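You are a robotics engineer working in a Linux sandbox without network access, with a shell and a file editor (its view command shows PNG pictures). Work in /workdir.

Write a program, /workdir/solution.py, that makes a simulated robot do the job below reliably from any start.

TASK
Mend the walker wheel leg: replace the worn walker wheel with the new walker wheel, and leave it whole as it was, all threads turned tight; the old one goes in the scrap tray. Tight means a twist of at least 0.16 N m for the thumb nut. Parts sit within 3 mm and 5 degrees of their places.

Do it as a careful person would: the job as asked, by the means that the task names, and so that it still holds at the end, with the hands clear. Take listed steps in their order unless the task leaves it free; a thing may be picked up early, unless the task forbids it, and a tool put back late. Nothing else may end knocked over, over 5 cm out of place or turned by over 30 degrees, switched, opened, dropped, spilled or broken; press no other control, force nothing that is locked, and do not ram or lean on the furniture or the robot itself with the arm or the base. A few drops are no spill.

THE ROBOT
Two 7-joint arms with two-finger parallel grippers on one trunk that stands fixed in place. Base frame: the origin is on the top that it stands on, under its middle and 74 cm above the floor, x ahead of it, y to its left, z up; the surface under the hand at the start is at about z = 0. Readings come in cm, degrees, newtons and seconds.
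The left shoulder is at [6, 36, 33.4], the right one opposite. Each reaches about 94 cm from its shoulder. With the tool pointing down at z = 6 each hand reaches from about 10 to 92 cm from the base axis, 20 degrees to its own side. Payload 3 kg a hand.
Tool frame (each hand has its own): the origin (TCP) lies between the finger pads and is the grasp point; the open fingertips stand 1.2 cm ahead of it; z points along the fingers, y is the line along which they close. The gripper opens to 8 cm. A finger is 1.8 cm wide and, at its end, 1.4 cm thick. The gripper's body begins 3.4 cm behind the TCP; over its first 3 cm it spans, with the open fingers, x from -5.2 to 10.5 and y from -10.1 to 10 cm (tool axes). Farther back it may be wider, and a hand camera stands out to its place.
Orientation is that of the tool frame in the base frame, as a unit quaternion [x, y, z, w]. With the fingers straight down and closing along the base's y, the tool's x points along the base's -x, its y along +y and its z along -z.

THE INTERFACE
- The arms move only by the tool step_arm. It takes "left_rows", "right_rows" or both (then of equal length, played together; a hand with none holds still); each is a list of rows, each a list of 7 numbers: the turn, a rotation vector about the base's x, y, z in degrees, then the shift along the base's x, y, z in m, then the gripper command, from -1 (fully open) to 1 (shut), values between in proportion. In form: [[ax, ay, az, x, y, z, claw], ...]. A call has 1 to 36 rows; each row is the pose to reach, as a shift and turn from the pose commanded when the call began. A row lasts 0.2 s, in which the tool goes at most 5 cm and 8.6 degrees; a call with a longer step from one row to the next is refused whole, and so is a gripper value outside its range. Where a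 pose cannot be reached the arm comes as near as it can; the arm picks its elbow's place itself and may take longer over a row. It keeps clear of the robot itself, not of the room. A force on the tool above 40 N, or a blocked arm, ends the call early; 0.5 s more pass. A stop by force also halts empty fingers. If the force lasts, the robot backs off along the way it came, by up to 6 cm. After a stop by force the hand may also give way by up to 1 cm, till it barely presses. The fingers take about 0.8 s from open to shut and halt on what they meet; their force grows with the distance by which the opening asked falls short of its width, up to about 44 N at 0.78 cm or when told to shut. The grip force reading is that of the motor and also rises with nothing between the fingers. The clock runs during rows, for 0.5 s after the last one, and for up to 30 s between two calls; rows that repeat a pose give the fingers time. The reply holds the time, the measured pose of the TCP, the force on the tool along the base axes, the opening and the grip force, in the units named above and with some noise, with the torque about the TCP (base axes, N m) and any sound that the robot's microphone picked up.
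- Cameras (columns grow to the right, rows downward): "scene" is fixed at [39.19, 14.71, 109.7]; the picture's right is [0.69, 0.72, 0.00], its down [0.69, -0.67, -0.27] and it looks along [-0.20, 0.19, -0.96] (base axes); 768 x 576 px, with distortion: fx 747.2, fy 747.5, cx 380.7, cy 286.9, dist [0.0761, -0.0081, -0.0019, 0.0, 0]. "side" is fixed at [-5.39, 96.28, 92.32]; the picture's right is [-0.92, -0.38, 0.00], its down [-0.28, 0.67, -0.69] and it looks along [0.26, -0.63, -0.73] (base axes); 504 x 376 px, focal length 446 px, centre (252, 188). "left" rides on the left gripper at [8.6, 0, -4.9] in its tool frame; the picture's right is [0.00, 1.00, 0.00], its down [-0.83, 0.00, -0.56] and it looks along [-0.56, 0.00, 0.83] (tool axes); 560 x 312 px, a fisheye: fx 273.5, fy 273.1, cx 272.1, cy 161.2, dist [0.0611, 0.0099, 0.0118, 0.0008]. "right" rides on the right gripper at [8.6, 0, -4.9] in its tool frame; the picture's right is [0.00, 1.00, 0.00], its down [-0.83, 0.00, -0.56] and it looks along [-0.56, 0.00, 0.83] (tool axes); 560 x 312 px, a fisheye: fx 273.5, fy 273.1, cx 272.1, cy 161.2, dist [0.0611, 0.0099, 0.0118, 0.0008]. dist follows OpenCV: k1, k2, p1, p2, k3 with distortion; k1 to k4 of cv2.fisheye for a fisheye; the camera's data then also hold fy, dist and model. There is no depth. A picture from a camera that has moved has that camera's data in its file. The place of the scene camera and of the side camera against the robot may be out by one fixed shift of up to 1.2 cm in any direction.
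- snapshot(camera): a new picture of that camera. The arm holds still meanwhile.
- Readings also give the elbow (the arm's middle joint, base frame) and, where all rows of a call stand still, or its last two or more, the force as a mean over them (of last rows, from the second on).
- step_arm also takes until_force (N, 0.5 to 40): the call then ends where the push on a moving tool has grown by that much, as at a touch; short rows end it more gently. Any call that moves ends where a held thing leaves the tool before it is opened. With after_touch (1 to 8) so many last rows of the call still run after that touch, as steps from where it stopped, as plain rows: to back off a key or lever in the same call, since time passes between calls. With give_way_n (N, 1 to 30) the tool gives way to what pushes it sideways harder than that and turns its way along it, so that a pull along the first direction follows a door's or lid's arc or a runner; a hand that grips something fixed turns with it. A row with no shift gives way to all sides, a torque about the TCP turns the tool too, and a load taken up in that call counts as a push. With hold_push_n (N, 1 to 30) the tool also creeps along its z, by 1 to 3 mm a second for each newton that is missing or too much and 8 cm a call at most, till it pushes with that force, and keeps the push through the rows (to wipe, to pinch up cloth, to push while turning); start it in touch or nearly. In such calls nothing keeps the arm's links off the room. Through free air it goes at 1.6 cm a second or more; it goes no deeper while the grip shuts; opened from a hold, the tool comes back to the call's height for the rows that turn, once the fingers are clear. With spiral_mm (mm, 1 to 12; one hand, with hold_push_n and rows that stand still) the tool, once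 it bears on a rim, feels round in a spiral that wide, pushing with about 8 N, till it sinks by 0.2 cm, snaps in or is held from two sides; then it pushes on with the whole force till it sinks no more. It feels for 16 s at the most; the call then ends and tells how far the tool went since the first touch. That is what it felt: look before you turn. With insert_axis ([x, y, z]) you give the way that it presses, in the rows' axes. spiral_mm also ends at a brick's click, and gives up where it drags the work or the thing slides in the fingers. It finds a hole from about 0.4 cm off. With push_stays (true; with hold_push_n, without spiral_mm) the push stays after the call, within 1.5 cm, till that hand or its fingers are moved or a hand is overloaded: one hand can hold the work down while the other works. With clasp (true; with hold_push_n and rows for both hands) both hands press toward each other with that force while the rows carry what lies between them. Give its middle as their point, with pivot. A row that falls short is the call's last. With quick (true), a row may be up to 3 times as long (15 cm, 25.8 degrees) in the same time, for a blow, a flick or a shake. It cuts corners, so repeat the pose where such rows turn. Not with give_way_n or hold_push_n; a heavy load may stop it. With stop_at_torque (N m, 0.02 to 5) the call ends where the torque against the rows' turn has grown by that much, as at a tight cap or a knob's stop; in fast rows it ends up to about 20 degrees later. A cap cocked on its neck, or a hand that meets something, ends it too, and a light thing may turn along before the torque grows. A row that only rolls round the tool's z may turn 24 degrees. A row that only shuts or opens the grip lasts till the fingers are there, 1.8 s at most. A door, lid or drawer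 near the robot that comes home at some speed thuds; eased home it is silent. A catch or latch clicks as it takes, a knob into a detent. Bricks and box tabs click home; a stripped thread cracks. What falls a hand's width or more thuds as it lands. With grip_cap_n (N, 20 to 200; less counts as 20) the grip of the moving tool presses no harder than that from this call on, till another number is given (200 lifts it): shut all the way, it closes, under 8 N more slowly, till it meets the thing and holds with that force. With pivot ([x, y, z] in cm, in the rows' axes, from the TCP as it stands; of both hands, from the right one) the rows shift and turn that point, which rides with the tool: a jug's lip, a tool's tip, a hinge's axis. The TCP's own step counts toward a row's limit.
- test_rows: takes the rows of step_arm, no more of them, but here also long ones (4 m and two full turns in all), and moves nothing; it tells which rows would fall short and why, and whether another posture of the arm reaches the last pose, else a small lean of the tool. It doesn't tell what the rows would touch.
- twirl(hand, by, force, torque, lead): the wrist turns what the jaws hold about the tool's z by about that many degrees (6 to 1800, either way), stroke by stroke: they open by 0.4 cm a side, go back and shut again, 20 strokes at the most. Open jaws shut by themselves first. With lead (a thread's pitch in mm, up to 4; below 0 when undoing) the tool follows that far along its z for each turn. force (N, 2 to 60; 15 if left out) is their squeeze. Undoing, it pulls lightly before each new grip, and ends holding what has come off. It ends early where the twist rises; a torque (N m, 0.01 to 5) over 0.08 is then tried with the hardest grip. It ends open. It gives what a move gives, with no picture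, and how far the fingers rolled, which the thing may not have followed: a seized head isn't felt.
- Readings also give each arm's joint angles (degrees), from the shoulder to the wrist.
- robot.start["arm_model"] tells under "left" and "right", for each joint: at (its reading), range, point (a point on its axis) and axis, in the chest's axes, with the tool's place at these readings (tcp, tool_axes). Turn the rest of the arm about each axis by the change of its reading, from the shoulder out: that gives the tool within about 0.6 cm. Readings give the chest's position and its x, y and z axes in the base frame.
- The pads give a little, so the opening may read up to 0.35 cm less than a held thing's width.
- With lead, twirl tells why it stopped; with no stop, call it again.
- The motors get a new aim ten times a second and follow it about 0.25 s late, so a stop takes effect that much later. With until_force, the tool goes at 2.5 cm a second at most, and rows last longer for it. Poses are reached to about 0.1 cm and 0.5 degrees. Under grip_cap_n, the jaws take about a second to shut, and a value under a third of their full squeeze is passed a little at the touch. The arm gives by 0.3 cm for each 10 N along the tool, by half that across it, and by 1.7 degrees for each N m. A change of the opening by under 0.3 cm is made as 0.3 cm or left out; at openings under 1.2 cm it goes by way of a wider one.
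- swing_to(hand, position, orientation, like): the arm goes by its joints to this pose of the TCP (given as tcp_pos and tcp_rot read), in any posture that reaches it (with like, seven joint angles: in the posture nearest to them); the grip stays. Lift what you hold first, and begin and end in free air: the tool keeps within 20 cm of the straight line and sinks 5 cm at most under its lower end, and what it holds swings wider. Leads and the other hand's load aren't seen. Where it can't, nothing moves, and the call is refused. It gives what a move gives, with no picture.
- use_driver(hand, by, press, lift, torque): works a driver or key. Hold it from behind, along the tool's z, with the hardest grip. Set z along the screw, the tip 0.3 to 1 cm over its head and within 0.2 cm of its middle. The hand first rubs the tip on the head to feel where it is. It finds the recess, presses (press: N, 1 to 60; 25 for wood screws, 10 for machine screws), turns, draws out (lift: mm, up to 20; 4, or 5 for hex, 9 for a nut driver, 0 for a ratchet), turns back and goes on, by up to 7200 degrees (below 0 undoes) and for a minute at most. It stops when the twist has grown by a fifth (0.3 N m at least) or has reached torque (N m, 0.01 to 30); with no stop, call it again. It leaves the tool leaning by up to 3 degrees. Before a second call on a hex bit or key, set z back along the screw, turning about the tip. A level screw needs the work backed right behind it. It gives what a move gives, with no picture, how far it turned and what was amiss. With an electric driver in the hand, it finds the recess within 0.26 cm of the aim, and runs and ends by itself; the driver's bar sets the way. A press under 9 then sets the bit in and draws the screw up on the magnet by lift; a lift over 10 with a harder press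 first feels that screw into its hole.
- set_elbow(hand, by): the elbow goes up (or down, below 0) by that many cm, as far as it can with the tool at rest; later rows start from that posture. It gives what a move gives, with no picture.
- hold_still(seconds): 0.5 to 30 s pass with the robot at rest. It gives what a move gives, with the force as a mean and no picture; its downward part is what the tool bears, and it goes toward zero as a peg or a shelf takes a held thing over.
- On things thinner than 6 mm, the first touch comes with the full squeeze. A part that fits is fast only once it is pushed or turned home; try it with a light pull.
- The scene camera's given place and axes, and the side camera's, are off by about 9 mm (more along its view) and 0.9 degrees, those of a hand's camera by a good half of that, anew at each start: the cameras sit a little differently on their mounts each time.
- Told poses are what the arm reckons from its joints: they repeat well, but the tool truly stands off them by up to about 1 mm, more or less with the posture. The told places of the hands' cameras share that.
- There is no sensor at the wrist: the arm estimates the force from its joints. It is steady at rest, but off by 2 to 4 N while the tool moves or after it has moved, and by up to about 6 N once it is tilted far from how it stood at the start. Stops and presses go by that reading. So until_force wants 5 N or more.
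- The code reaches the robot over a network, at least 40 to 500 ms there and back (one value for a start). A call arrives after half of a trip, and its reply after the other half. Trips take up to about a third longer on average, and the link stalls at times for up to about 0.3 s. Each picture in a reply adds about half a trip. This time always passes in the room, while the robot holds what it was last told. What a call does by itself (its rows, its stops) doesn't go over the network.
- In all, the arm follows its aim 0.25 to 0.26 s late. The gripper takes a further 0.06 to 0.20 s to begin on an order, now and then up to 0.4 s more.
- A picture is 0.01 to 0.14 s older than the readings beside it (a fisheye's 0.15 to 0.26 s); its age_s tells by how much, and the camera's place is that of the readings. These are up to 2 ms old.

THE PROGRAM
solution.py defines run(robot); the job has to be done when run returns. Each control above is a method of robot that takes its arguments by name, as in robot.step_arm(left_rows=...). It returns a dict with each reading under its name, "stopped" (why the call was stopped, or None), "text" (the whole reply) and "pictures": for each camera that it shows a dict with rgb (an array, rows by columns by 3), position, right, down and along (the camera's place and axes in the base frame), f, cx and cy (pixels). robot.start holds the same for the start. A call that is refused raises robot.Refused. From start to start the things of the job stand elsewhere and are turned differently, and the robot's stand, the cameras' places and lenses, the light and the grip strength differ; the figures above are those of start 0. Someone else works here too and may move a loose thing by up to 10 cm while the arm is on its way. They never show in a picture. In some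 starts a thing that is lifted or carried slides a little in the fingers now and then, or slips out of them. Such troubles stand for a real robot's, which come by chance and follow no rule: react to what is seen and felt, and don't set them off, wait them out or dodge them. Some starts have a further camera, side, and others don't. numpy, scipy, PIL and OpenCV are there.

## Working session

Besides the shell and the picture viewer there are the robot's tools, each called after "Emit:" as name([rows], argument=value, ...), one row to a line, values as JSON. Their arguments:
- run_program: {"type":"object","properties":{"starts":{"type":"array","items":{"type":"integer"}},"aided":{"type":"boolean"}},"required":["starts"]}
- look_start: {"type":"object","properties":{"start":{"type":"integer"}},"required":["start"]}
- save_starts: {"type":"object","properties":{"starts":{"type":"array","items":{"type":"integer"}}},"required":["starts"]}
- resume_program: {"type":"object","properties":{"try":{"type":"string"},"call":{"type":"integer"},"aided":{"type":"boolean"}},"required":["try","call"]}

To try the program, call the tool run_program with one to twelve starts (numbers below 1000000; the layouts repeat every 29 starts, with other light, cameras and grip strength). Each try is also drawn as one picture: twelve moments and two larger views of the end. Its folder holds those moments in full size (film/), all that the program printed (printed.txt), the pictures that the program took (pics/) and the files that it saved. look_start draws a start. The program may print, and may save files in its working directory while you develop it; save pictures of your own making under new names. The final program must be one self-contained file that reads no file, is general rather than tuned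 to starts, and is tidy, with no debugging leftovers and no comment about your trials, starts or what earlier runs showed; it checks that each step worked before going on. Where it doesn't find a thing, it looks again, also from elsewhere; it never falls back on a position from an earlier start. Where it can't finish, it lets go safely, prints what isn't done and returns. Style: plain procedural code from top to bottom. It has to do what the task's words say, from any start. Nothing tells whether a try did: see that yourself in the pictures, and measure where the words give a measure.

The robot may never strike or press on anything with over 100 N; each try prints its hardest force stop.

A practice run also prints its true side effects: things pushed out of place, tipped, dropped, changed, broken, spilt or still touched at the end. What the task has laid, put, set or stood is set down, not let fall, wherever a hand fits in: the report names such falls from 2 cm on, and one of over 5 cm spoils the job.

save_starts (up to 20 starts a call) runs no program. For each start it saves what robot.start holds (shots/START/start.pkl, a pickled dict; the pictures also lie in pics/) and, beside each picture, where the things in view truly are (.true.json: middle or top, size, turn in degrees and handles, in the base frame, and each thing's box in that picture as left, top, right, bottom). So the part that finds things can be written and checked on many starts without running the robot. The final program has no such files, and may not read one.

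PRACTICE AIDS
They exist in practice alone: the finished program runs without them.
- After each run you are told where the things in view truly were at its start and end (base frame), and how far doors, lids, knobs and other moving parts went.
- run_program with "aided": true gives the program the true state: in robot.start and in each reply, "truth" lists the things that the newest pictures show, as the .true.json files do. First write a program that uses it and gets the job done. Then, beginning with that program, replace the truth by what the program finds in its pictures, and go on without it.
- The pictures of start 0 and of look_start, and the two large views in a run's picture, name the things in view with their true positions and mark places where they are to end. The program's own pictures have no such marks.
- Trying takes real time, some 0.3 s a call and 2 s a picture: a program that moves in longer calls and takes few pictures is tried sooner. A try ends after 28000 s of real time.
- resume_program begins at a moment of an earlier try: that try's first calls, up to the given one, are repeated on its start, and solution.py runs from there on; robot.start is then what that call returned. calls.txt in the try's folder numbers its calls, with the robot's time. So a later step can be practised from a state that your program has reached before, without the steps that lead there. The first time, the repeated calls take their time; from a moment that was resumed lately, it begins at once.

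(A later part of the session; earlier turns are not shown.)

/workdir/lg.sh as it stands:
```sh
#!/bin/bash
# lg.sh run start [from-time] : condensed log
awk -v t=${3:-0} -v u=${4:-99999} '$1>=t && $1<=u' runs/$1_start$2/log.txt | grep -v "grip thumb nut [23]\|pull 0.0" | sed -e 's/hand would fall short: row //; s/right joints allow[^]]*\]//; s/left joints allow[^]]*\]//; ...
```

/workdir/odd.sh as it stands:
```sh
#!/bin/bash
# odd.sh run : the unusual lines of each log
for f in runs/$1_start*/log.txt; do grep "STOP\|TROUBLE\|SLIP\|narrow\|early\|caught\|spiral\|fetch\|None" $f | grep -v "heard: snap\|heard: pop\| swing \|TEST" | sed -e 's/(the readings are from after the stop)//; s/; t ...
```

```bash
cd /workdir; W=150 ./odd.sh 057 | grep -v narrow; rm -rf bak10; mkdir bak10; cp p?_*.py bak10/; W=130 ./lg.sh 057 261 | grep -v "TEST\| part \|swing\|narrow\|twirl\| ref \|helix" | cut -c1-130 | sed -n '8,70p'
```

```text
258  229 STOP out of reach ['right hand out of reach, approached as far as the arm can: row 5 (row 5: the arm would meet the other arm; short by 3.3 cm an
258  354 STOP stopped in row 10 (right hand): the held thing left the tool [, 'heard: thud'] [24.96 4.09 18.66] 0.0
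258  354 SLIP spacer [24.96 4.09 18.66]
258  390 fetch spacer [ 24.47 3.91 1.59 125.17 32. ] 0.0 [24.5 3.94 1.54]
258  409 STOP stopped in row 1 (right hand): the force on the tool passed its limit at 40 N [, 'stops so far: 1, the hardest at 40 N'] [16.16 4.02 1.52] 3
259  278 STOP stopped in row 6 (right hand): the held thing left the tool [] [36. 3.98 14.88] 0.75
259  278 SLIP worn wheel [36. 3.98 14.88]
259  389 STOP stopped in row 7 (right hand): the force on the tool passed its limit at 40 N [, 'stops so far: 1, the hardest at 40 N'] [30. -9.85 1.24] 4.
259  456 STOP stopped in row 14 (right hand): the held thing left the tool [, 'stops so far: 1, the hardest at 40 N'] [12. 14.13 7.56] 0.77
259  456 SLIP thumb nut [12. 14.13 7.56]
260  297 fit new wheel None right [25.54 -5.69 12.75 54.14 34. ] [17.54 -5.69 3.75 54.14 34. ]
261  494 STOP stopped in row 12 (right hand): the held thing left the tool [, 'heard: thud'] [49. 22.92 8.64] 0.0
261  494 SLIP washer [49. 22.92 8.64]
261  637 STOP stopped in row 9 (right hand): the held thing left the tool [, 'heard: thud'] [49.02 22.89 20.67] 0.0
261  637 SLIP washer [49.02 22.89 20.67]
261  692 STOP stopped in row 1 (right hand): the force on the tool passed its limit at 40 N [, 'stops so far: 1, the hardest at 40 N'] [47.86 24.13 1.22] 
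261  859 STOP stopped in row 4 (right hand): the held thing left the tool [, 'stops so far: 1, the hardest at 40 N'] [42.85 12.8 7.17] 0.0
261  859 SLIP thumb nut [42.85 12.8 7.17]
261 1108 TROUBLE the thumb nut does not come tight
268  314 fit new wheel None right [ 23.67 -10.78 12.75 54.03 34. ] [ 15.67 -10.78 3.75 54.03 34. ]
 51 STOP None ["", 'heard: pop'] [30.96 38.9 16.61] 1.68
 64 parked axle cap [40.99 20.89 1.29] [178.45 0. ] 7 0
 193 pull 0.43
 212 parked thumb nut [42.96 12.89 1.73] [142.55 -0.47] 7 0
 223 grip washer 2.5 [30.98 38.92 12.36]
 239 parked washer [48.99 22.96 1.27] [68.91 0. ] 7 0
 250 grip spacer 1.78 [31.04 38.94 11.3 ]
 268 parked spacer [51.01 14.89 1.3 ] [153.56 0. ] 7 0
 276 tray 0.98 [25.72 18.91 3.75]
 276 search tray [25.44 18.59 0. ] [25.72 18.91 3.75]
 291 wheel worn wheel 0.92 [30.96 38.91 8.65]
 291 fit worn wheel [30.99 38.98 8.63 -0.06 0.6 ] right [ 30.96 38.91 19.15 -33.42 34. ] [ 30.96 38.91 10.15 -33.42 34. ]
 299 grip worn wheel 2.88 [31.05 39.02 10.13]
 306 held wheel 0.55 [ 0.05 0.07 -0.04 -0.44 -0.15]
 314 laid [25.78 18.99 0.35] [25.72 18.91 0.4 ]
 318 wheel worn wheel 0.94 [25.72 18.91 2.65]
 318 in tray [25.72 18.91 0.4 ] [25.88 18.91 3.75]
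 324 wheel new wheel 0.48 [ 4.16 16.31 2.25]
 324 fit new wheel [ 4.15 16.37 2.2 -0.23 0.22] right [ 11.76 15.91 12.75 -12.51 34. ] [ 3.76 15.91 3.75 -12.51 34. ]
 330 grip new wheel 2.95 [ 4.17 16.33 3.75]
 338 held wheel 0.56 [ 0.02 0.05 -0.12 0.08 0.21]
 351 seat [31.02 38.94 6.31]
 356 mounted [30.97 38.94 8.63 0.17 0.29]
 362 fit spacer [50.97 14.99 0. 0. 0. ] 0.73 0.09 [ 51.06 15.01 1.2 -26.45 0. ]
 372 grip spacer 1.78 [50.97 14.94 1.49]
 380 held [-0.06 1.63 0. ] 0.78
 392 down spacer 9.83
 400 fit washer [48.96 22.94 0. 0. 0. ] 0.89 0.03 [ 48.98 22.92 1.2 203.9 0. ]
 410 grip washer 2.47 [48.98 22.96 1.26]
 418 held [-2.75 1.34 0. ] 0.5
 431 parked washer [48.98 22.93 1.34] [68.91 0. ] 7 0
 463 pose washer 0.93 [48.95 22.74 0.23] [ 0.07 -0.01 -1. ] 4
 463 search washer [48.98 22.93 0. ] [48.95 22.74 0.11]
 470 fit washer [48.92 22.72 0. 0. 0. ] 0.83 0.04 [ 48.95 22.74 1.2 203.83 0. ]
 482 grip washer 2.5 [48.93 22.68 1.24]
 489 held [-2.78 1.53 0. ] 0.46
 494 STOP stopped in row 12 (right hand): the held thing left the tool; ["", 'heard: thud'] [49. 22.92 8.64] 0.0
 494 SLIP washer [49. 22.92 8.64]
 526 pose washer 0.95 [50.1 22.83 0.2 ] [ 0.05 0. -1. ] 4
 526 search washer [49. 22.92 0. ] [50.1 22.83 0.08]
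 533 fit washer [50.06 22.81 0. 0. 0. ] 0.93 0.05 [ 50.1 22.83 1.2 218.15 0. ]
 543 grip washer 2.5 [50.04 22.84 1.24]
 551 held [-3.54 1.51 0. ] 0.54
 563 down washer 14.2
 579 parked washer [48.92 22.86 1.29] [83.91 0. ] 7 0
 606 pose washer 0.91 [48.88 22.68 0.21] [ 0.04 -0.07 -1. ] 4
 606 search washer [48.92 22.86 0. ] [48.88 22.68 0.09]
 613 fit washer [48.85 22.65 0. 0. 0. ] 0.89 0.04 [ 48.88 22.68 1.2 218.85 0. ]
 624 grip washer 2.5 [48.88 22.66 1.23]
 633 held [-4.07 1.3 0. ] 0.5
 637 STOP stopped in row 9 (right hand): the held thing left the tool; ["", 'heard: thud'] [49.02 22.89 20.67] 0.0
 637 SLIP washer [49.02 22.89 20.67]
 663 pose washer 0.91 [47.8 24.05 0.14] [-0.03 0.09 1. ] 4
 663 search washer [49.02 22.89 0. ] [47.8 24.05 0.01]
 678 fit washer [47.87 24.06 0. 0. 0. ] 0.77 0.07 [ 47.8 24.05 1.2 -49.83 0. ]
 692 STOP stopped in row 1 (right hand): the force on the tool passed its limit at 40 N ; ["", 'stops so far: 1, the hardest at 40
 692 grip washer 3.72 [47.86 24.13 1.22]
 724 pose washer 0.93 [48.05 23.68 0.21] [-0.04 0. -1. ] 4
 724 search washer [47.87 24.06 0. ] [48.05 23.68 0.08]
 731 fit washer [48.02 23.69 0. 0. 0. ] 0.86 0.03 [ 48.05 23.68 1.2 204.84 0. ]
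 746 grip washer 2.64 [48.06 23.71 1.24]
 753 held [-2.94 1.33 0. ] 0.5
 767 parked washer [48.96 20.93 1.27] [127.96 0. ] 7 0
```

```bash
cd /workdir && ls && wc -l p*.py solution.py && W=170 ./lg.sh 057 261 950 1203 | head -120
```

```text
C13.pkl
__pycache__
bak
bak10
bak2
bak3
bak4
bak5
bak6
bak7
bak8
bak9
build.sh
c1.npy
devlib.py
devload.py
devvis.py
drops
dshow.py
ed.py
lg.sh
m.png
odd.sh
off.py
p0_const.py
p1_core.py
p2_eyes.py
p3_shapes.py
p4_parts.py
p5_plan.py
p6_job.py
pdev.py
picks.pkl
pics
probe_182.py
probe_227.py
probe_base.py
probe_chaos.py
probe_drop.py
probe_flip.py
probe_look.py
probe_tilt.py
probe_tq.py
probe_under.py
release.py
runs
shots
solution.py
start0
surveys.pkl
t1.py
t10.py
t11.py
t12.py
t13.py
t2.py
t20.py
t21.py
t22.py
t23.py
t24.py
t25.py
t26.py
t27.py
t3.py
t30.py
t31.py
t32.py
t33.py
t34.py
t35.py
t36.py
t37.py
t38.py
t39.py
t4.py
t40.py
t41.py
t42.py
t43.py
t44.py
t45.py
t46.py
t5.py
t6.py
t7.py
t8.py
t9.py
tool_list.py
tool_mont.py
v
    34 p0_const.py
   175 p1_core.py
   172 p2_eyes.py
    94 p3_shapes.py
   103 p4_parts.py
   213 p5_plan.py
   881 p6_job.py
    12 pdev.py
    22 probe_182.py
    22 probe_227.py
    33 probe_base.py
    25 probe_chaos.py
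    57 probe_drop.py
    15 probe_flip.py
     8 probe_look.py
    17 probe_tilt.py
    21 probe_tq.py
    30 probe_under.py
  1684 solution.py
  3618 total
1034 twirl ['stopped: the arm was blocked (arm near the other arm); : 242.0', 'strokes: 3'] the arm was blocked (arm near the other arm); the commanded pose is now the me
1042 twirl ['stopped: the arm was blocked (forearm on the other arm); : 0.0', 'strokes: 0'] the arm was blocked (forearm on the other arm); the commanded pose is now the 
1050 twirl ['stopped: the arm was blocked (forearm on the other arm); : 0.0', 'strokes: 0'] the arm was blocked (forearm on the other arm); the commanded pose is now the 
1058 twirl ['stopped: the arm was blocked (arm near the other arm); : 0.0', 'strokes: 0'] the arm was blocked (arm near the other arm); the commanded pose is now the meas
1065 twirl ['stopped: the arm was blocked (arm near the other arm); : 0.0', 'strokes: 0'] the arm was blocked (arm near the other arm); the commanded pose is now the meas
1073 twirl ['stopped: the arm was blocked (arm near the other arm); : 0.0', 'strokes: 0'] the arm was blocked (arm near the other arm); the commanded pose is now the meas
1081 twirl ['stopped: the arm was blocked (arm near the other arm); : 0.0', 'strokes: 0'] the arm was blocked (arm near the other arm); the commanded pose is now the meas
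1108 twirl ['fingers rolled: 52.0', 'strokes: 2', 'stopped: the twist at the wrist rose to the torque asked for'] the twist at the wrist rose to the torque asked for 52.0
1108 TROUBLE the thumb nut does not come tight
1143 twirl ['fingers rolled: 2.0', 'strokes: 2', 'stopped: the twist at the wrist rose to the torque asked for'] the twist at the wrist rose to the torque asked for 2.0
1158 twirl ['fingers rolled: 2.0', 'strokes: 2', 'stopped: the twist at the wrist rose to the torque asked for'] the twist at the wrist rose to the torque asked for 2.0
1165 part axle cap 0.92 [40.8 20.77 0.72]
1165 fit axle cap [40.82 20.79 0. 0. 0. ] 0.98 0.21 [ 41.01 20.89 1.2 178.4 0. ]
1173 ref axle cap 1.4 [ 0.13 -0.09 0.06] 0.57 [-0.03 1.4 1.34]
1175 grip axle cap 1.68 [40.79 20.82 1.4 ]
1182 held [-1.04 1.17 0. ] 0.69
1190 helix [ 0.37 0.3 -3.2 ] [-0.1 2.6 0.9]
1193 down axle cap 13.26
1196 STOP None ["", 'heard: snap', 'stops so far: 8, the hardest at 40 N'] [30.94 39.11 14.54] 1.68
1200 cap [30.94 38.84 13.22 0. 0. ] 0.92
```

```bash
cd /workdir && grep -l "other arm" runs/*/log.txt | head -50; echo; W=400 ./lg.sh 057 261 900 1110 | head -80; ls runs/057_start261 runs/057_start261/film; cat runs/057_start261/printed.txt | tail -20
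```

```text
runs/016_start58/log.txt
runs/019_start23/log.txt
runs/019_start24/log.txt
runs/019_start6/log.txt
runs/019_start9/log.txt
runs/020_start23/log.txt
runs/020_start24/log.txt
runs/021_start0/log.txt
runs/022_start0/log.txt
runs/022_start3/log.txt
runs/025_start87/log.txt
runs/032_start23/log.txt
runs/035_start142/log.txt
runs/040_start168/log.txt
runs/044_start182/log.txt
runs/044_start226/log.txt
runs/049_start200/log.txt
runs/049_start203/log.txt
runs/050_start213/log.txt
runs/050_start214/log.txt
runs/050_start216/log.txt
runs/051_start229/log.txt
runs/054_start213/log.txt
runs/054_start216/log.txt
runs/054_start224/log.txt
runs/054_start229/log.txt
runs/055_start245/log.txt
runs/056_start254/log.txt
runs/057_start258/log.txt
runs/057_start261/log.txt

 907 held [-1.04 1.86 0. ] 0.63
 914 helix [-0.24 0.39 -3.3 ] [-1.3 2.3 1.8]
 918 down thumb nut 12.29
1034 twirl ['stopped: the arm was blocked (arm near the other arm); : 242.0', 'strokes: 3'] the arm was blocked (arm near the other arm); the commanded pose is now the measured one 242.0
1042 twirl ['stopped: the arm was blocked (forearm on the other arm); : 0.0', 'strokes: 0'] the arm was blocked (forearm on the other arm); the commanded pose is now the measured one 0.0
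1050 twirl ['stopped: the arm was blocked (forearm on the other arm); : 0.0', 'strokes: 0'] the arm was blocked (forearm on the other arm); the commanded pose is now the measured one 0.0
1058 twirl ['stopped: the arm was blocked (arm near the other arm); : 0.0', 'strokes: 0'] the arm was blocked (arm near the other arm); the commanded pose is now the measured one 0.0
1065 twirl ['stopped: the arm was blocked (arm near the other arm); : 0.0', 'strokes: 0'] the arm was blocked (arm near the other arm); the commanded pose is now the measured one 0.0
1073 twirl ['stopped: the arm was blocked (arm near the other arm); : 0.0', 'strokes: 0'] the arm was blocked (arm near the other arm); the commanded pose is now the measured one 0.0
1081 twirl ['stopped: the arm was blocked (arm near the other arm); : 0.0', 'strokes: 0'] the arm was blocked (arm near the other arm); the commanded pose is now the measured one 0.0
1108 twirl ['fingers rolled: 52.0', 'strokes: 2', 'stopped: the twist at the wrist rose to the torque asked for'] the twist at the wrist rose to the torque asked for 52.0
1108 TROUBLE the thumb nut does not come tight
runs/057_start261:
calls.txt
film
film.png
log.txt
pics
printed.txt
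solution.py

runs/057_start261/film:
00_0s.png
01_37s.png
02_87s.png
03_128s.png
04_182s.png
05_254s.png
06_400s.png
07_562s.png
08_703s.png
09_822s.png
10_1034s.png
11_1203s.png
Done.
```

```bash
cd /workdir && cat p1_core.py p0_const.py p5_plan.py
```

```text
"""Replace the worn wheel of the walker leg with the new one.

Lengths are in cm, angles in degrees. A pose is [x, y, z, yaw, tilt]: the hand camera
faces along yaw, and tilt leans the hand's body that way.
"""
from contextlib import suppress
from itertools import groupby, islice, product
from types import SimpleNamespace

import cv2
import numpy as np
from scipy.ndimage import gaussian_filter1d, map_coordinates
from scipy.optimize import least_squares
from scipy.spatial.transform import Rotation

HANDS = ("right", "left")
SIDE = {"right": -1, "left": 1}
DOWN = Rotation.from_quat([0, 1, 0, 0])
UP = np.array([0.0, 0, 1])
TIP = 1.2                    # the fingertips, ahead of the TCP

S = SimpleNamespace()


class Trouble(Exception):
    """A step that cannot be finished."""


class Slipped(Exception):
    """The held thing has left the fingers."""


# ---------------------------------------------------------------- arms

def turn(yaw, tilt=0.0):
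    return Rotation.from_euler("ZY", [yaw, tilt], degrees=True) * DOWN


def heading(angle):
    return np.array([np.cos(np.radians(angle)), np.sin(np.radians(angle))])


def wrap(angle, middle=0.0):
    return (angle - middle + 180) % 360 - 180 + middle


def polar(hand, xy):
    """Distance and bearing of a place from the hand's shoulder."""
    d = np.asarray(xy[:2]) - S.arm[hand]["point"][0][:2]
    return np.hypot(*d), wrap(np.degrees(np.arctan2(d[1], d[0])), -45 * SIDE[hand])


def easy_yaw(hand, xy):
    """The yaw at which the last joint is in the middle of its range."""
    return polar(hand, xy)[1] - 45 * SIDE[hand]


def tool_of(hand, joints):
    """The tool's place and axes, the Jacobian and the joints' places at these angles (radians)."""
    arm = S.arm[hand]
    axes, shift = np.eye(3), np.zeros(3)
    lines, points = [], []
    for axis, point, angle in zip(arm["axis"], arm["point"], joints - arm["at"]):
        lines.append(axes @ axis)
        points.append(axes @ point + shift)
        step = cv2.Rodrigues(lines[-1] * angle)[0]
        axes, shift = step @ axes, step @ (shift - points[-1]) + points[-1]
    tcp = axes @ arm["tcp"] + shift
    jacobian = np.vstack([np.cross(lines, tcp - np.array(points)).T, 30 * np.array(lines).T])
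    return tcp, axes @ arm["tool_axes"].T, jacobian, points


def posture(hand, pose, wrist=35):
    """The joints' places for a pose with the elbow up, and how far they keep from their ends."""
    reach, bearing = polar(hand, pose)
    joints = np.radians([-SIDE[hand] * bearing, reach - 40, 0, 190 - 1.2 * reach, 0, wrist,
                         SIDE[hand] * (pose[3] - bearing)])
    goal, margin = turn(*pose[3:]).as_matrix(), -99.0
    free = [0, 1, 3, 4, 5, 6]
    for _ in range(25):
        tcp, axes, jacobian, points = tool_of(hand, joints)
        error = np.r_[pose[:3] - tcp, 30 * cv2.Rodrigues(goal @ axes.T)[0].ravel()]
        if np.linalg.norm(error) < 0.2:
            joints = np.degrees(joints)
            low, high = S.arm[hand]["range"].T
            margin = min((joints - low).min(), (high - joints).min(), joints[3] - 35)
            break
        j = jacobian[:, free]
        step = np.linalg.solve(j.T @ j + np.eye(6), j.T @ error)
        joints[free] += step / max(1, 2 * abs(step).max())
    if margin < 0 and wrist > 0 and pose[4] > 0:
        return max((points, margin), posture(hand, pose, -30), key=lambda found: found[1])
    return points, margin


def reading(hand, name):
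    return np.array(S.reply[f"{hand}_{name}"], float)


def tcp(hand):
    return reading(hand, "tcp_pos")


def adopt(hand):
    """Take the measured pose for the commanded one."""
    S.turned[hand] = Rotation.from_quat(reading(hand, "tcp_rot"))
    yaw, tilt, _ = (S.turned[hand] * DOWN.inv()).as_euler("ZYX", degrees=True)
    S.pose[hand] = np.r_[tcp(hand), wrap(yaw, easy_yaw(hand, tcp(hand))), tilt]


def rows_for(hand, poses, widths):
    rows, last = [], np.zeros(3)
    for pose, width in zip(poses, widths):
        twist = (turn(*pose[3:]) * S.turned[hand].inv()).as_rotvec(degrees=True)
        other_way = twist * (1 - 360 / max(np.linalg.norm(twist), 1e-9))
        last = min(twist, other_way, key=lambda vector: np.linalg.norm(vector - last))
        rows.append([*map(float, last), *map(float, (pose[:3] - S.pose[hand][:3]) / 100), float(1 - width / 4)])
    return rows


def play(hand, poses, width=None, **options):
    """Run through the poses, one a row. Returns why the arm stopped early, or None."""
    if width is not None:
        S.width[hand] = width
    for first in range(0, len(poses), 36):
        part = poses[first:first + 36]
        S.reply = S.robot.step_arm(**{f"{hand}_rows": rows_for(hand, part, [S.width[hand]] * 36)}, **options)
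        S.pose[hand], S.turned[hand] = np.array(part[-1], float), turn(*part[-1][3:])
        stopped = S.reply["stopped"] or ("out of reach" if "out of reach" in S.reply["text"] else None)
        if stopped or np.linalg.norm(tcp(hand) - S.pose[hand][:3]) > 0.5:
            adopt(hand)
        if stopped and "as much as was asked" not in stopped or "heard" in S.reply["text"]:
            log("STOP", stopped, [l for l in S.reply["text"].split("\n") if not l.startswith(("left_", "right_", "chest", "clock", "stopped"))], tcp(hand), reading(hand, "gripper_width"))
        if S.held and reading(hand, "gripper_width") < S.held_width - 0.6:
            log("SLIP", S.held, tcp(hand))
            S.place[S.held], S.held = tcp(hand) * [1, 1, 0], None
            raise Slipped
        if stopped:
            return stopped
    return None


def line(start, end, pace=4.0):
    change = np.asarray(end, float) - start
    count = max(np.linalg.norm(change[:3]) / pace, np.hypot(*change[3:]) / 8, 1)
    return [start + change * t for t in np.linspace(0, 1, int(np.ceil(count)) + 1)[1:]]


def arc(hand, start, end):
    """Poses from start to end that swing round the shoulder instead of cutting past it."""
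    (r0, a0), (r1, a1) = polar(hand, start), polar(hand, end)
    length = np.linalg.norm([r1 - r0, np.radians(a1 - a0) * max(r0, r1), end[2] - start[2]])
    count = max(length / 4.5, np.hypot(*(end - start)[3:]) / 8, 1)
    poses = []
    for t in np.linspace(0, 1, int(np.ceil(count)) + 1)[1:]:
        poses.append(start + (end - start) * t)
        poses[-1][:2] = S.arm[hand]["point"][0][:2] + (r0 + (r1 - r0) * t) * heading(a0 + (a1 - a0) * t)
    return poses


def begin(robot):
    vars(S).clear()
    S.robot, S.reply = robot, robot.start
    S.arm, S.pose, S.turned, S.width, S.resting = {}, {}, {}, {}, {}
    S.mount = {hand: np.zeros(6) for hand in HANDS}
    S.hand, S.held, S.place, S.calibrated, S.ready = "right", None, {}, set(), set()
    S.axle, S.nut = np.zeros(2), PARTS["thumb nut"].seat
    S.doubts, S.failures, S.chance = 0, 0, np.random.default_rng(0)
    chest = np.array(robot.start["chest position"])
    for hand in HANDS:
        arm = {key: np.array(value, float) for key, value in robot.start["arm_model"][hand].items()}
        arm["axis"] /= np.linalg.norm(arm["axis"], axis=1)[:, None]
        S.arm[hand] = dict(arm, at=np.radians(arm["at"]), point=arm["point"] + chest, tcp=arm["tcp"] + chest)
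        S.width[hand] = 8.0
        adopt(hand)

# The wheel: radii, and heights over its underside.
TYRE, RIM_OUT, RIM_IN, RIM_TOP, HUB_TOP = 6.25, 5.16, 4.6, 2.25, 3.4
HUB_GRIP, WHEEL_TILTS = 3.75, (34, 42)   # the hand leans so that the axle passes its palm
# The jig: heights over the table, and the clamps' distances from the axle.
WHEEL_SEAT, AXLE_TOP, CLAMP_TOP, CLAMPS = 6.4, 14.2, 6.5, (10.1, 24.2)
TRAY_HALF, TRAY_TOP, TRAY_FLOOR = 8.5, 3.5, 0.4
LEAFLET = (21, 9.65, -5.5, 26.5)     # half length, half depth, its ridge's offset and height
# The small parts from the top of the axle down. foot and face are the heights of the edges of the
# round side, seat that of the underside on the axle, tips that of the fingertips in a grip.
# holes lists the circles on the upper (1) and the lower (-1) end as (radius, height, end), and
# grooves the heights of those round the side.
PARTS = {
    "axle cap": SimpleNamespace(colour="blue", radius=0.88, foot=0, face=1.45, seat=13.2, tips=0.2, sided=True,
                                holes=[(0.42, 0, -1)], grooves=[0.95]),
    "thumb nut": SimpleNamespace(colour="brass", radius=1.5, foot=0.35, face=1.38, seat=11.5, tips=0.15, sided=True,
                                 holes=[(0.45, 1.38, 1), (0.45, 0, -1), (0.72, 0, -1)], grooves=[]),
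    "washer": SimpleNamespace(colour="steel", radius=1.35, foot=0, face=0.25, seat=11.2, tips=-0.1, sided=False,
                              holes=[(0.45, 0.25, 1), (0.45, 0, -1)], grooves=[]),
    "spacer": SimpleNamespace(colour="black", radius=0.96, foot=0, face=1.4, seat=9.8, tips=0.3, sided=False,
                              holes=[(0.52, 1.4, 1), (0.52, 0, -1)], grooves=[]),
}
TABLE_TILTS = (-32, -16, 0, 16, 32, 47)   # as far as the hand can lean with its fingertips on the table
PITCH, THREAD_TOP = 0.125, 12.28     # the nut leaves its thread with its underside at THREAD_TOP
STROKE, TORQUE = 270, 0.28
WHEELS = WORN, NEW = "worn wheel", "new wheel"
# The hand as balls (x, y, z, radius) in the tool's axes: body, camera and wrist.
HAND_BALLS = ([(x, y, z, r) for y in (-7.6, -4, 0, 4, 7.6) for x, z, r in ((0, -5.9, 2.5), (0, -9, 2.8))]
              + [(x, y, z, r) for y in (-1.5, 1.5) for x, z, r in ((-3.3, -5.5, 2.1), (-3.3, -8, 2.1), (8.3, -5.6, 2.2))]
              + [(x, y, -4.7, 1.1) for x in (-1, 1) for y in (-9, 9)] + [(5, 0, -9, 2.5)]
              + [(0, 0, -15, 5.5), (0, 0, -21, 6), (0, 0, -26, 5.5)])
LEAST_GAP, LEAST_MARGIN = 0.4, -6
CAMERA, SIGHT = np.array([8.6, 0, -4.9]), np.array([-0.56, 0, 0.83])
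SURVEY = ([42, -6, 40, 0, 12], [26, -4, 38, 0, 34], [28, 20, 38, 30, 17], [36, -20, 38, 0, 17])

# ---------------------------------------------------------------- keeping clear

def block(place, x, y, z, radius=0.0):
    """An upright box, widened by radius, that spans x, y and z in the axes of place (x, y, yaw)."""
    yaw = place[2] if len(place) > 2 else 0
    return np.r_[place[:2], heading(yaw), x, y, z, radius]


def post(place, radius, top, bottom=-9):
    return block(place[:2], (0, 0), (0, 0), (bottom, top), radius)


def gaps(balls, skip=()):
    """How far each ball (x, y, z, radius) is from each known thing, in the order of S.blocks."""
    x, y, cos, sin, x0, x1, y0, y1, z0, z1, radius = np.vstack(list(S.blocks.values())).T
    dx, dy, z = balls[:, :1] - x, balls[:, 1:2] - y, balls[:, 2:3]
    u, v = cos * dx + sin * dy, cos * dy - sin * dx
    flat = np.hypot(u - np.clip(u, x0, x1), v - np.clip(v, y0, y1)) - radius
    up = np.maximum(z - z1, z0 - z)
    apart = np.where((flat > 0) & (up > 0), np.hypot(flat, up), np.maximum(flat, up)) - balls[:, 3:]
    firsts = np.cumsum([0, *map(len, S.blocks.values())])[:-1]
    return np.where([name in skip for name in S.blocks], 999, np.minimum.reduceat(apart, firsts, 1))


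def note_robot():
    S.blocks = {"robot": [post([0, 0], 5, 5), block([0, 0], (-12, 3), (0, 0), (-9, 11), 2.5), post([-6, 0], 2, 200)]}
    for hand in HANDS:
        shoulder = S.arm[hand]["point"][0]
        S.blocks["robot"] += [block(shoulder[:2], (-13, 1), (-8.5, 8.5), (-9, 5), 1.3),
                              block(shoulder[:2], (-8, 0), (0, 0), (-9, 14), 7.3), post(shoulder, 7, 21),
                              post(shoulder, 10, 27, 21), post(shoulder, 13, 48, 27)]


def note_jig(jig):
    S.blocks["jig"] = [block(jig, (-4, 30), (-4.5, 4.5), (-9, 1.2)), block(jig, (-2.7, 30), (-1.3, 1.3), (-9, 5.5)),
                       block(jig, (4, 28), (9.3, 15.7), (-9, 1)), block(jig, (7, 25), (12, 13), (-9, 1.8)),
                       *[block(jig, (x - 1.5, x + 1.5), (-3.5, 3.5), (-9, CLAMP_TOP + 0.5)) for x in CLAMPS]]
    S.blocks["axle"] = [post(jig, 1, WHEEL_SEAT), post(jig, 0.5, AXLE_TOP)]
    S.blocks["bench"] = [block(jig, (-200, 200), (-200, -35), (-9, 200)),     # the wall behind it
                         block(jig, (-200, -42), (-200, 200), (-9, 9)),       # the other work on it
                         block(jig, (-200, -56), (-200, -12), (-9, 28))]


def note_leaflet(place):
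    """The leaflet, and the space behind it, which no camera has seen."""
    half_length, half_depth, ridge, top = LEAFLET
    ends = (-half_length - 1.5, half_length + 1.5)
    S.blocks["leaflet"] = [block(place, ends, (-half_depth, half_depth + (ridge - half_depth) * part),
                                 (-9, top * (part + 0.1))) for part in np.arange(0, 0.95, 0.1)]
    S.blocks["leaflet"].append(block(place, (-half_length, 80), (-60, -2), (42, 200)))


def hand_balls(pose, width):
    fingers = [(0, side * (width / 2 + y), z, r) for side in (-1, 1) for y, z, r in ((0.7, 0.3, 0.9), (1.2, -1.8, 1.3))]
    balls = np.array(fingers + HAND_BALLS)
    balls[:, :3] = pose[:3] + turn(*pose[3:]).apply(balls[:, :3])
    if S.held in WHEELS:
        tyre = circle(pose[:3] - [0, 0, HUB_GRIP - 1.5], TYRE - 1.5, 12)
        balls = np.vstack([balls, np.c_[tyre, np.full(12, 1.5)]])
    return balls


def hand_gaps(poses, skip, width):
    return gaps(np.vstack([hand_balls(pose, width) for pose in poses]), skip).min(0)


def room(hand, poses, skip=(), width=5.0):
    """The least gap between the arm and each thing, and the least margin of its joints, over the poses."""
    forearm, margin = [], np.inf
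    for pose in poses:
        points, spare = posture(hand, pose)
        forearm.append(np.c_[points[4] + np.outer([0, 0.3, 0.6], points[3] - points[4]), [7.5, 8, 7]])
        margin = min(margin, spare)
        if margin < LEAST_MARGIN:
            break
    return np.minimum(hand_gaps(poses, skip, width), gaps(np.vstack(forearm), [*skip, "robot"]).min(0)), margin


def yaws(hand, xy, step=10):
    return easy_yaw(hand, xy) + np.arange(-150, 151, step)


def merit(hand, poses, skip=(), width=5.0):
    """How roomy and easy the poses are for the arm; zero if it cannot take them."""
    between = [pose for a, b in zip(poses, poses[1:]) for pose in line(a, b, 1.5)]
    if any(len(some) and hand_gaps(some, skip, width).min() < LEAST_GAP for some in (poses, between)):
        return 0
    apart, margin = room(hand, poses, skip, width)
    if apart.min() < LEAST_GAP or margin < LEAST_MARGIN:
        return 0
    return 2 + min(*apart, 4) + min(margin, 25) / 10


def variety():
    """How much to vary the choices, from 0 to 1: the more often a step has failed, the more."""
    return np.clip((S.failures - 1) / 4, 0, 1)


def ranked(hand, options, skip=(), width=5.0, least=0):
    """Those options (lists of poses) that the arm can take, the best first."""
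    options = [np.array(poses, float) for poses in options]
    merits = np.array([merit(hand, poses, skip, width) for poses in options])
    efforts = np.array([np.linalg.norm(poses[0] - S.pose[hand]) / (150 if S.held else 300) for poses in options])
    efforts += S.chance.uniform(0, 2 * variety(), len(options))
    return [options[i] for i in np.argsort(efforts - merits) if merits[i] > least]


def ways(hand, start, goal):
    """Paths between two poses, the short ones first: up, round the shoulder, perhaps by a place to turn at, and down."""
    lowest = max(start[2], goal[2])
    shoulder, bearing = S.arm[hand]["point"][0][:2], (polar(hand, start)[1] + polar(hand, goal)[1]) / 2
    places = [shoulder + reach * heading(bearing + side) for reach in (34, 44, 54) for side in (-36, -18, 0, 18, 36)]
    places += [pose[:2] + [ahead, 0] for pose in (start, goal) for ahead in (0, 10)]
    found = []
    for z in lowest + np.array([up for up in (0, 3.5, 7, 11, 16, 22, 30) if up == 0 or lowest + up < 42]):
        first, last = np.r_[start[:2], z, start[3:]], np.r_[goal[:2], z, goal[3:]]
        found.append([first, last])
        for xy in places:
            middle = [np.r_[xy, first[2:]], np.r_[xy, last[2:]]]
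            found += [[first, *middle, last], [*middle, last] if start[2] < goal[2] else [first, *middle]]
    found = [np.array([start, *way, goal]) for way in found]
    for stops in sorted(found, key=lambda stops: np.linalg.norm(np.diff(stops[:, :3], axis=0), axis=1).sum() + len(stops)):
        yield [pose for a, b in zip(stops, stops[1:]) if abs(b - a).max() > 0.01 for pose in arc(hand, a, b)] + [goal]


def routes(hand, goal, width):
    """Paths to the goal: those that keep well clear as they are found, then the clearest of the others.

    Well clear of a thing is 2.5 cm, or nearly as far as the two ends keep from it.
    """
    apart, margin = room(hand, [S.pose[hand], goal], (), width)
    wanted, needed = np.minimum(apart - 0.3, 2.5), np.minimum(apart - 0.3, LEAST_GAP)
    spare, narrow = min(2, margin - 2), []
    for path in ways(hand, S.pose[hand], goal):
        apart, margin = hand_gaps(path, (), width), 0
        if all(apart > wanted):
            apart, margin = room(hand, path, (), width)
        if all(apart > wanted) and margin > spare:
            yield path
        elif all(apart > needed) and margin > LEAST_MARGIN:
            narrow.append((min(apart - wanted), path))
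    for _, path in sorted(narrow, key=lambda entry: -entry[0])[:60]:
        apart, margin = room(hand, path, (), width)
        if all(apart > needed) and margin > LEAST_MARGIN:
            log("narrow", list(S.blocks)[np.argmin(apart - wanted)], apart[np.argmin(apart - wanted)], min(apart - wanted), margin)
            yield path


def objection(hand, path, after=()):
    """Why the robot could not take the path and the poses after it, or None."""
    picks = np.unique(np.linspace(0, len(path) - 1, 36 - len(after)).round().astype(int))
    rows = rows_for(hand, [*(path[i] for i in picks), *after], [S.width[hand]] * 36)
    try:
        text = S.robot.test_rows(**{f"{hand}_rows": rows})["text"]
    except S.robot.Refused as refusal:
        text = f"the rows fall short: {refusal}"
    if "fall short" in text:
        log("TEST", len(rows), text[text.find("(row"):][:60], "NCP" if "no clear posture" in text else "AP", path[-1])
    return text if "fall short" in text else None


def travel(hand, options, width=None):
    """Go to the first pose of the first option that can be reached, and return that option."""
    options = options[:30]
    paths = [routes(hand, poses[0], max(S.width[hand], width or 3)) for poses in options]
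    for tries in (2, 10):
        for i, poses in enumerate(options):
            for path in islice(paths[i], tries):
                reason = objection(hand, path, poses[1:])
                if not reason:
                    if play(hand, path, width):
                        raise Trouble(f"the {hand} arm was stopped on its way")
                    return poses
                if "no clear posture" in reason:
                    paths[i] = []
                    break
    raise Trouble(f"the {hand} arm finds no clear way")


def withdraw(hand):
    """Draw the hand in, high above the table; a wrist that has flipped over is swung back on the way."""
    shoulder = S.arm[hand]["point"][0][:2]
    bearing = -SIDE[hand] * np.clip(-SIDE[hand] * polar(hand, S.pose[hand])[1], -20, 45)
    near = np.r_[shoulder + 38 * heading(bearing), max(S.pose[hand][2], 38), bearing, 0]
    if is_twisted(hand):
        play(hand, line(S.pose[hand], np.r_[S.pose[hand][:2], max(S.pose[hand][2], 28), S.pose[hand][3:]]))
        S.reply = S.robot.swing_to(hand=hand, position=near[:3].tolist(), orientation=turn(bearing).as_quat().tolist(),
                                   like=[-SIDE[hand] * float(bearing), -30, 0, 138, 0, 70, 0])
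        adopt(hand)
        log("swing", reading(hand, "joint angles"), S.reply["stopped"])
    elif S.pose[hand][2] < 30:
        travel(hand, [[near]])
    play(hand, arc(hand, S.pose[hand], near))


def is_twisted(hand):
    upper_arm, forearm = abs(reading(hand, "joint angles")[[2, 4]])
    return upper_arm > 70 or forearm > 100


def use(hand):
    """Rest the other hand out of the way, and bring this one out."""
    other = HANDS[hand == "right"]
    if other not in S.resting:
        withdraw(other)
        S.resting[other], away = S.pose[other], 35 if other == "left" else -50
        play(other, arc(other, S.pose[other], np.r_[S.arm[other]["point"][0][:2] + 38 * heading(away), 42, away, 0]))
    S.hand = hand
    if hand in S.resting:
        play(hand, arc(hand, S.pose[hand], S.resting.pop(hand)))
    if is_twisted(hand):
        withdraw(hand)
```

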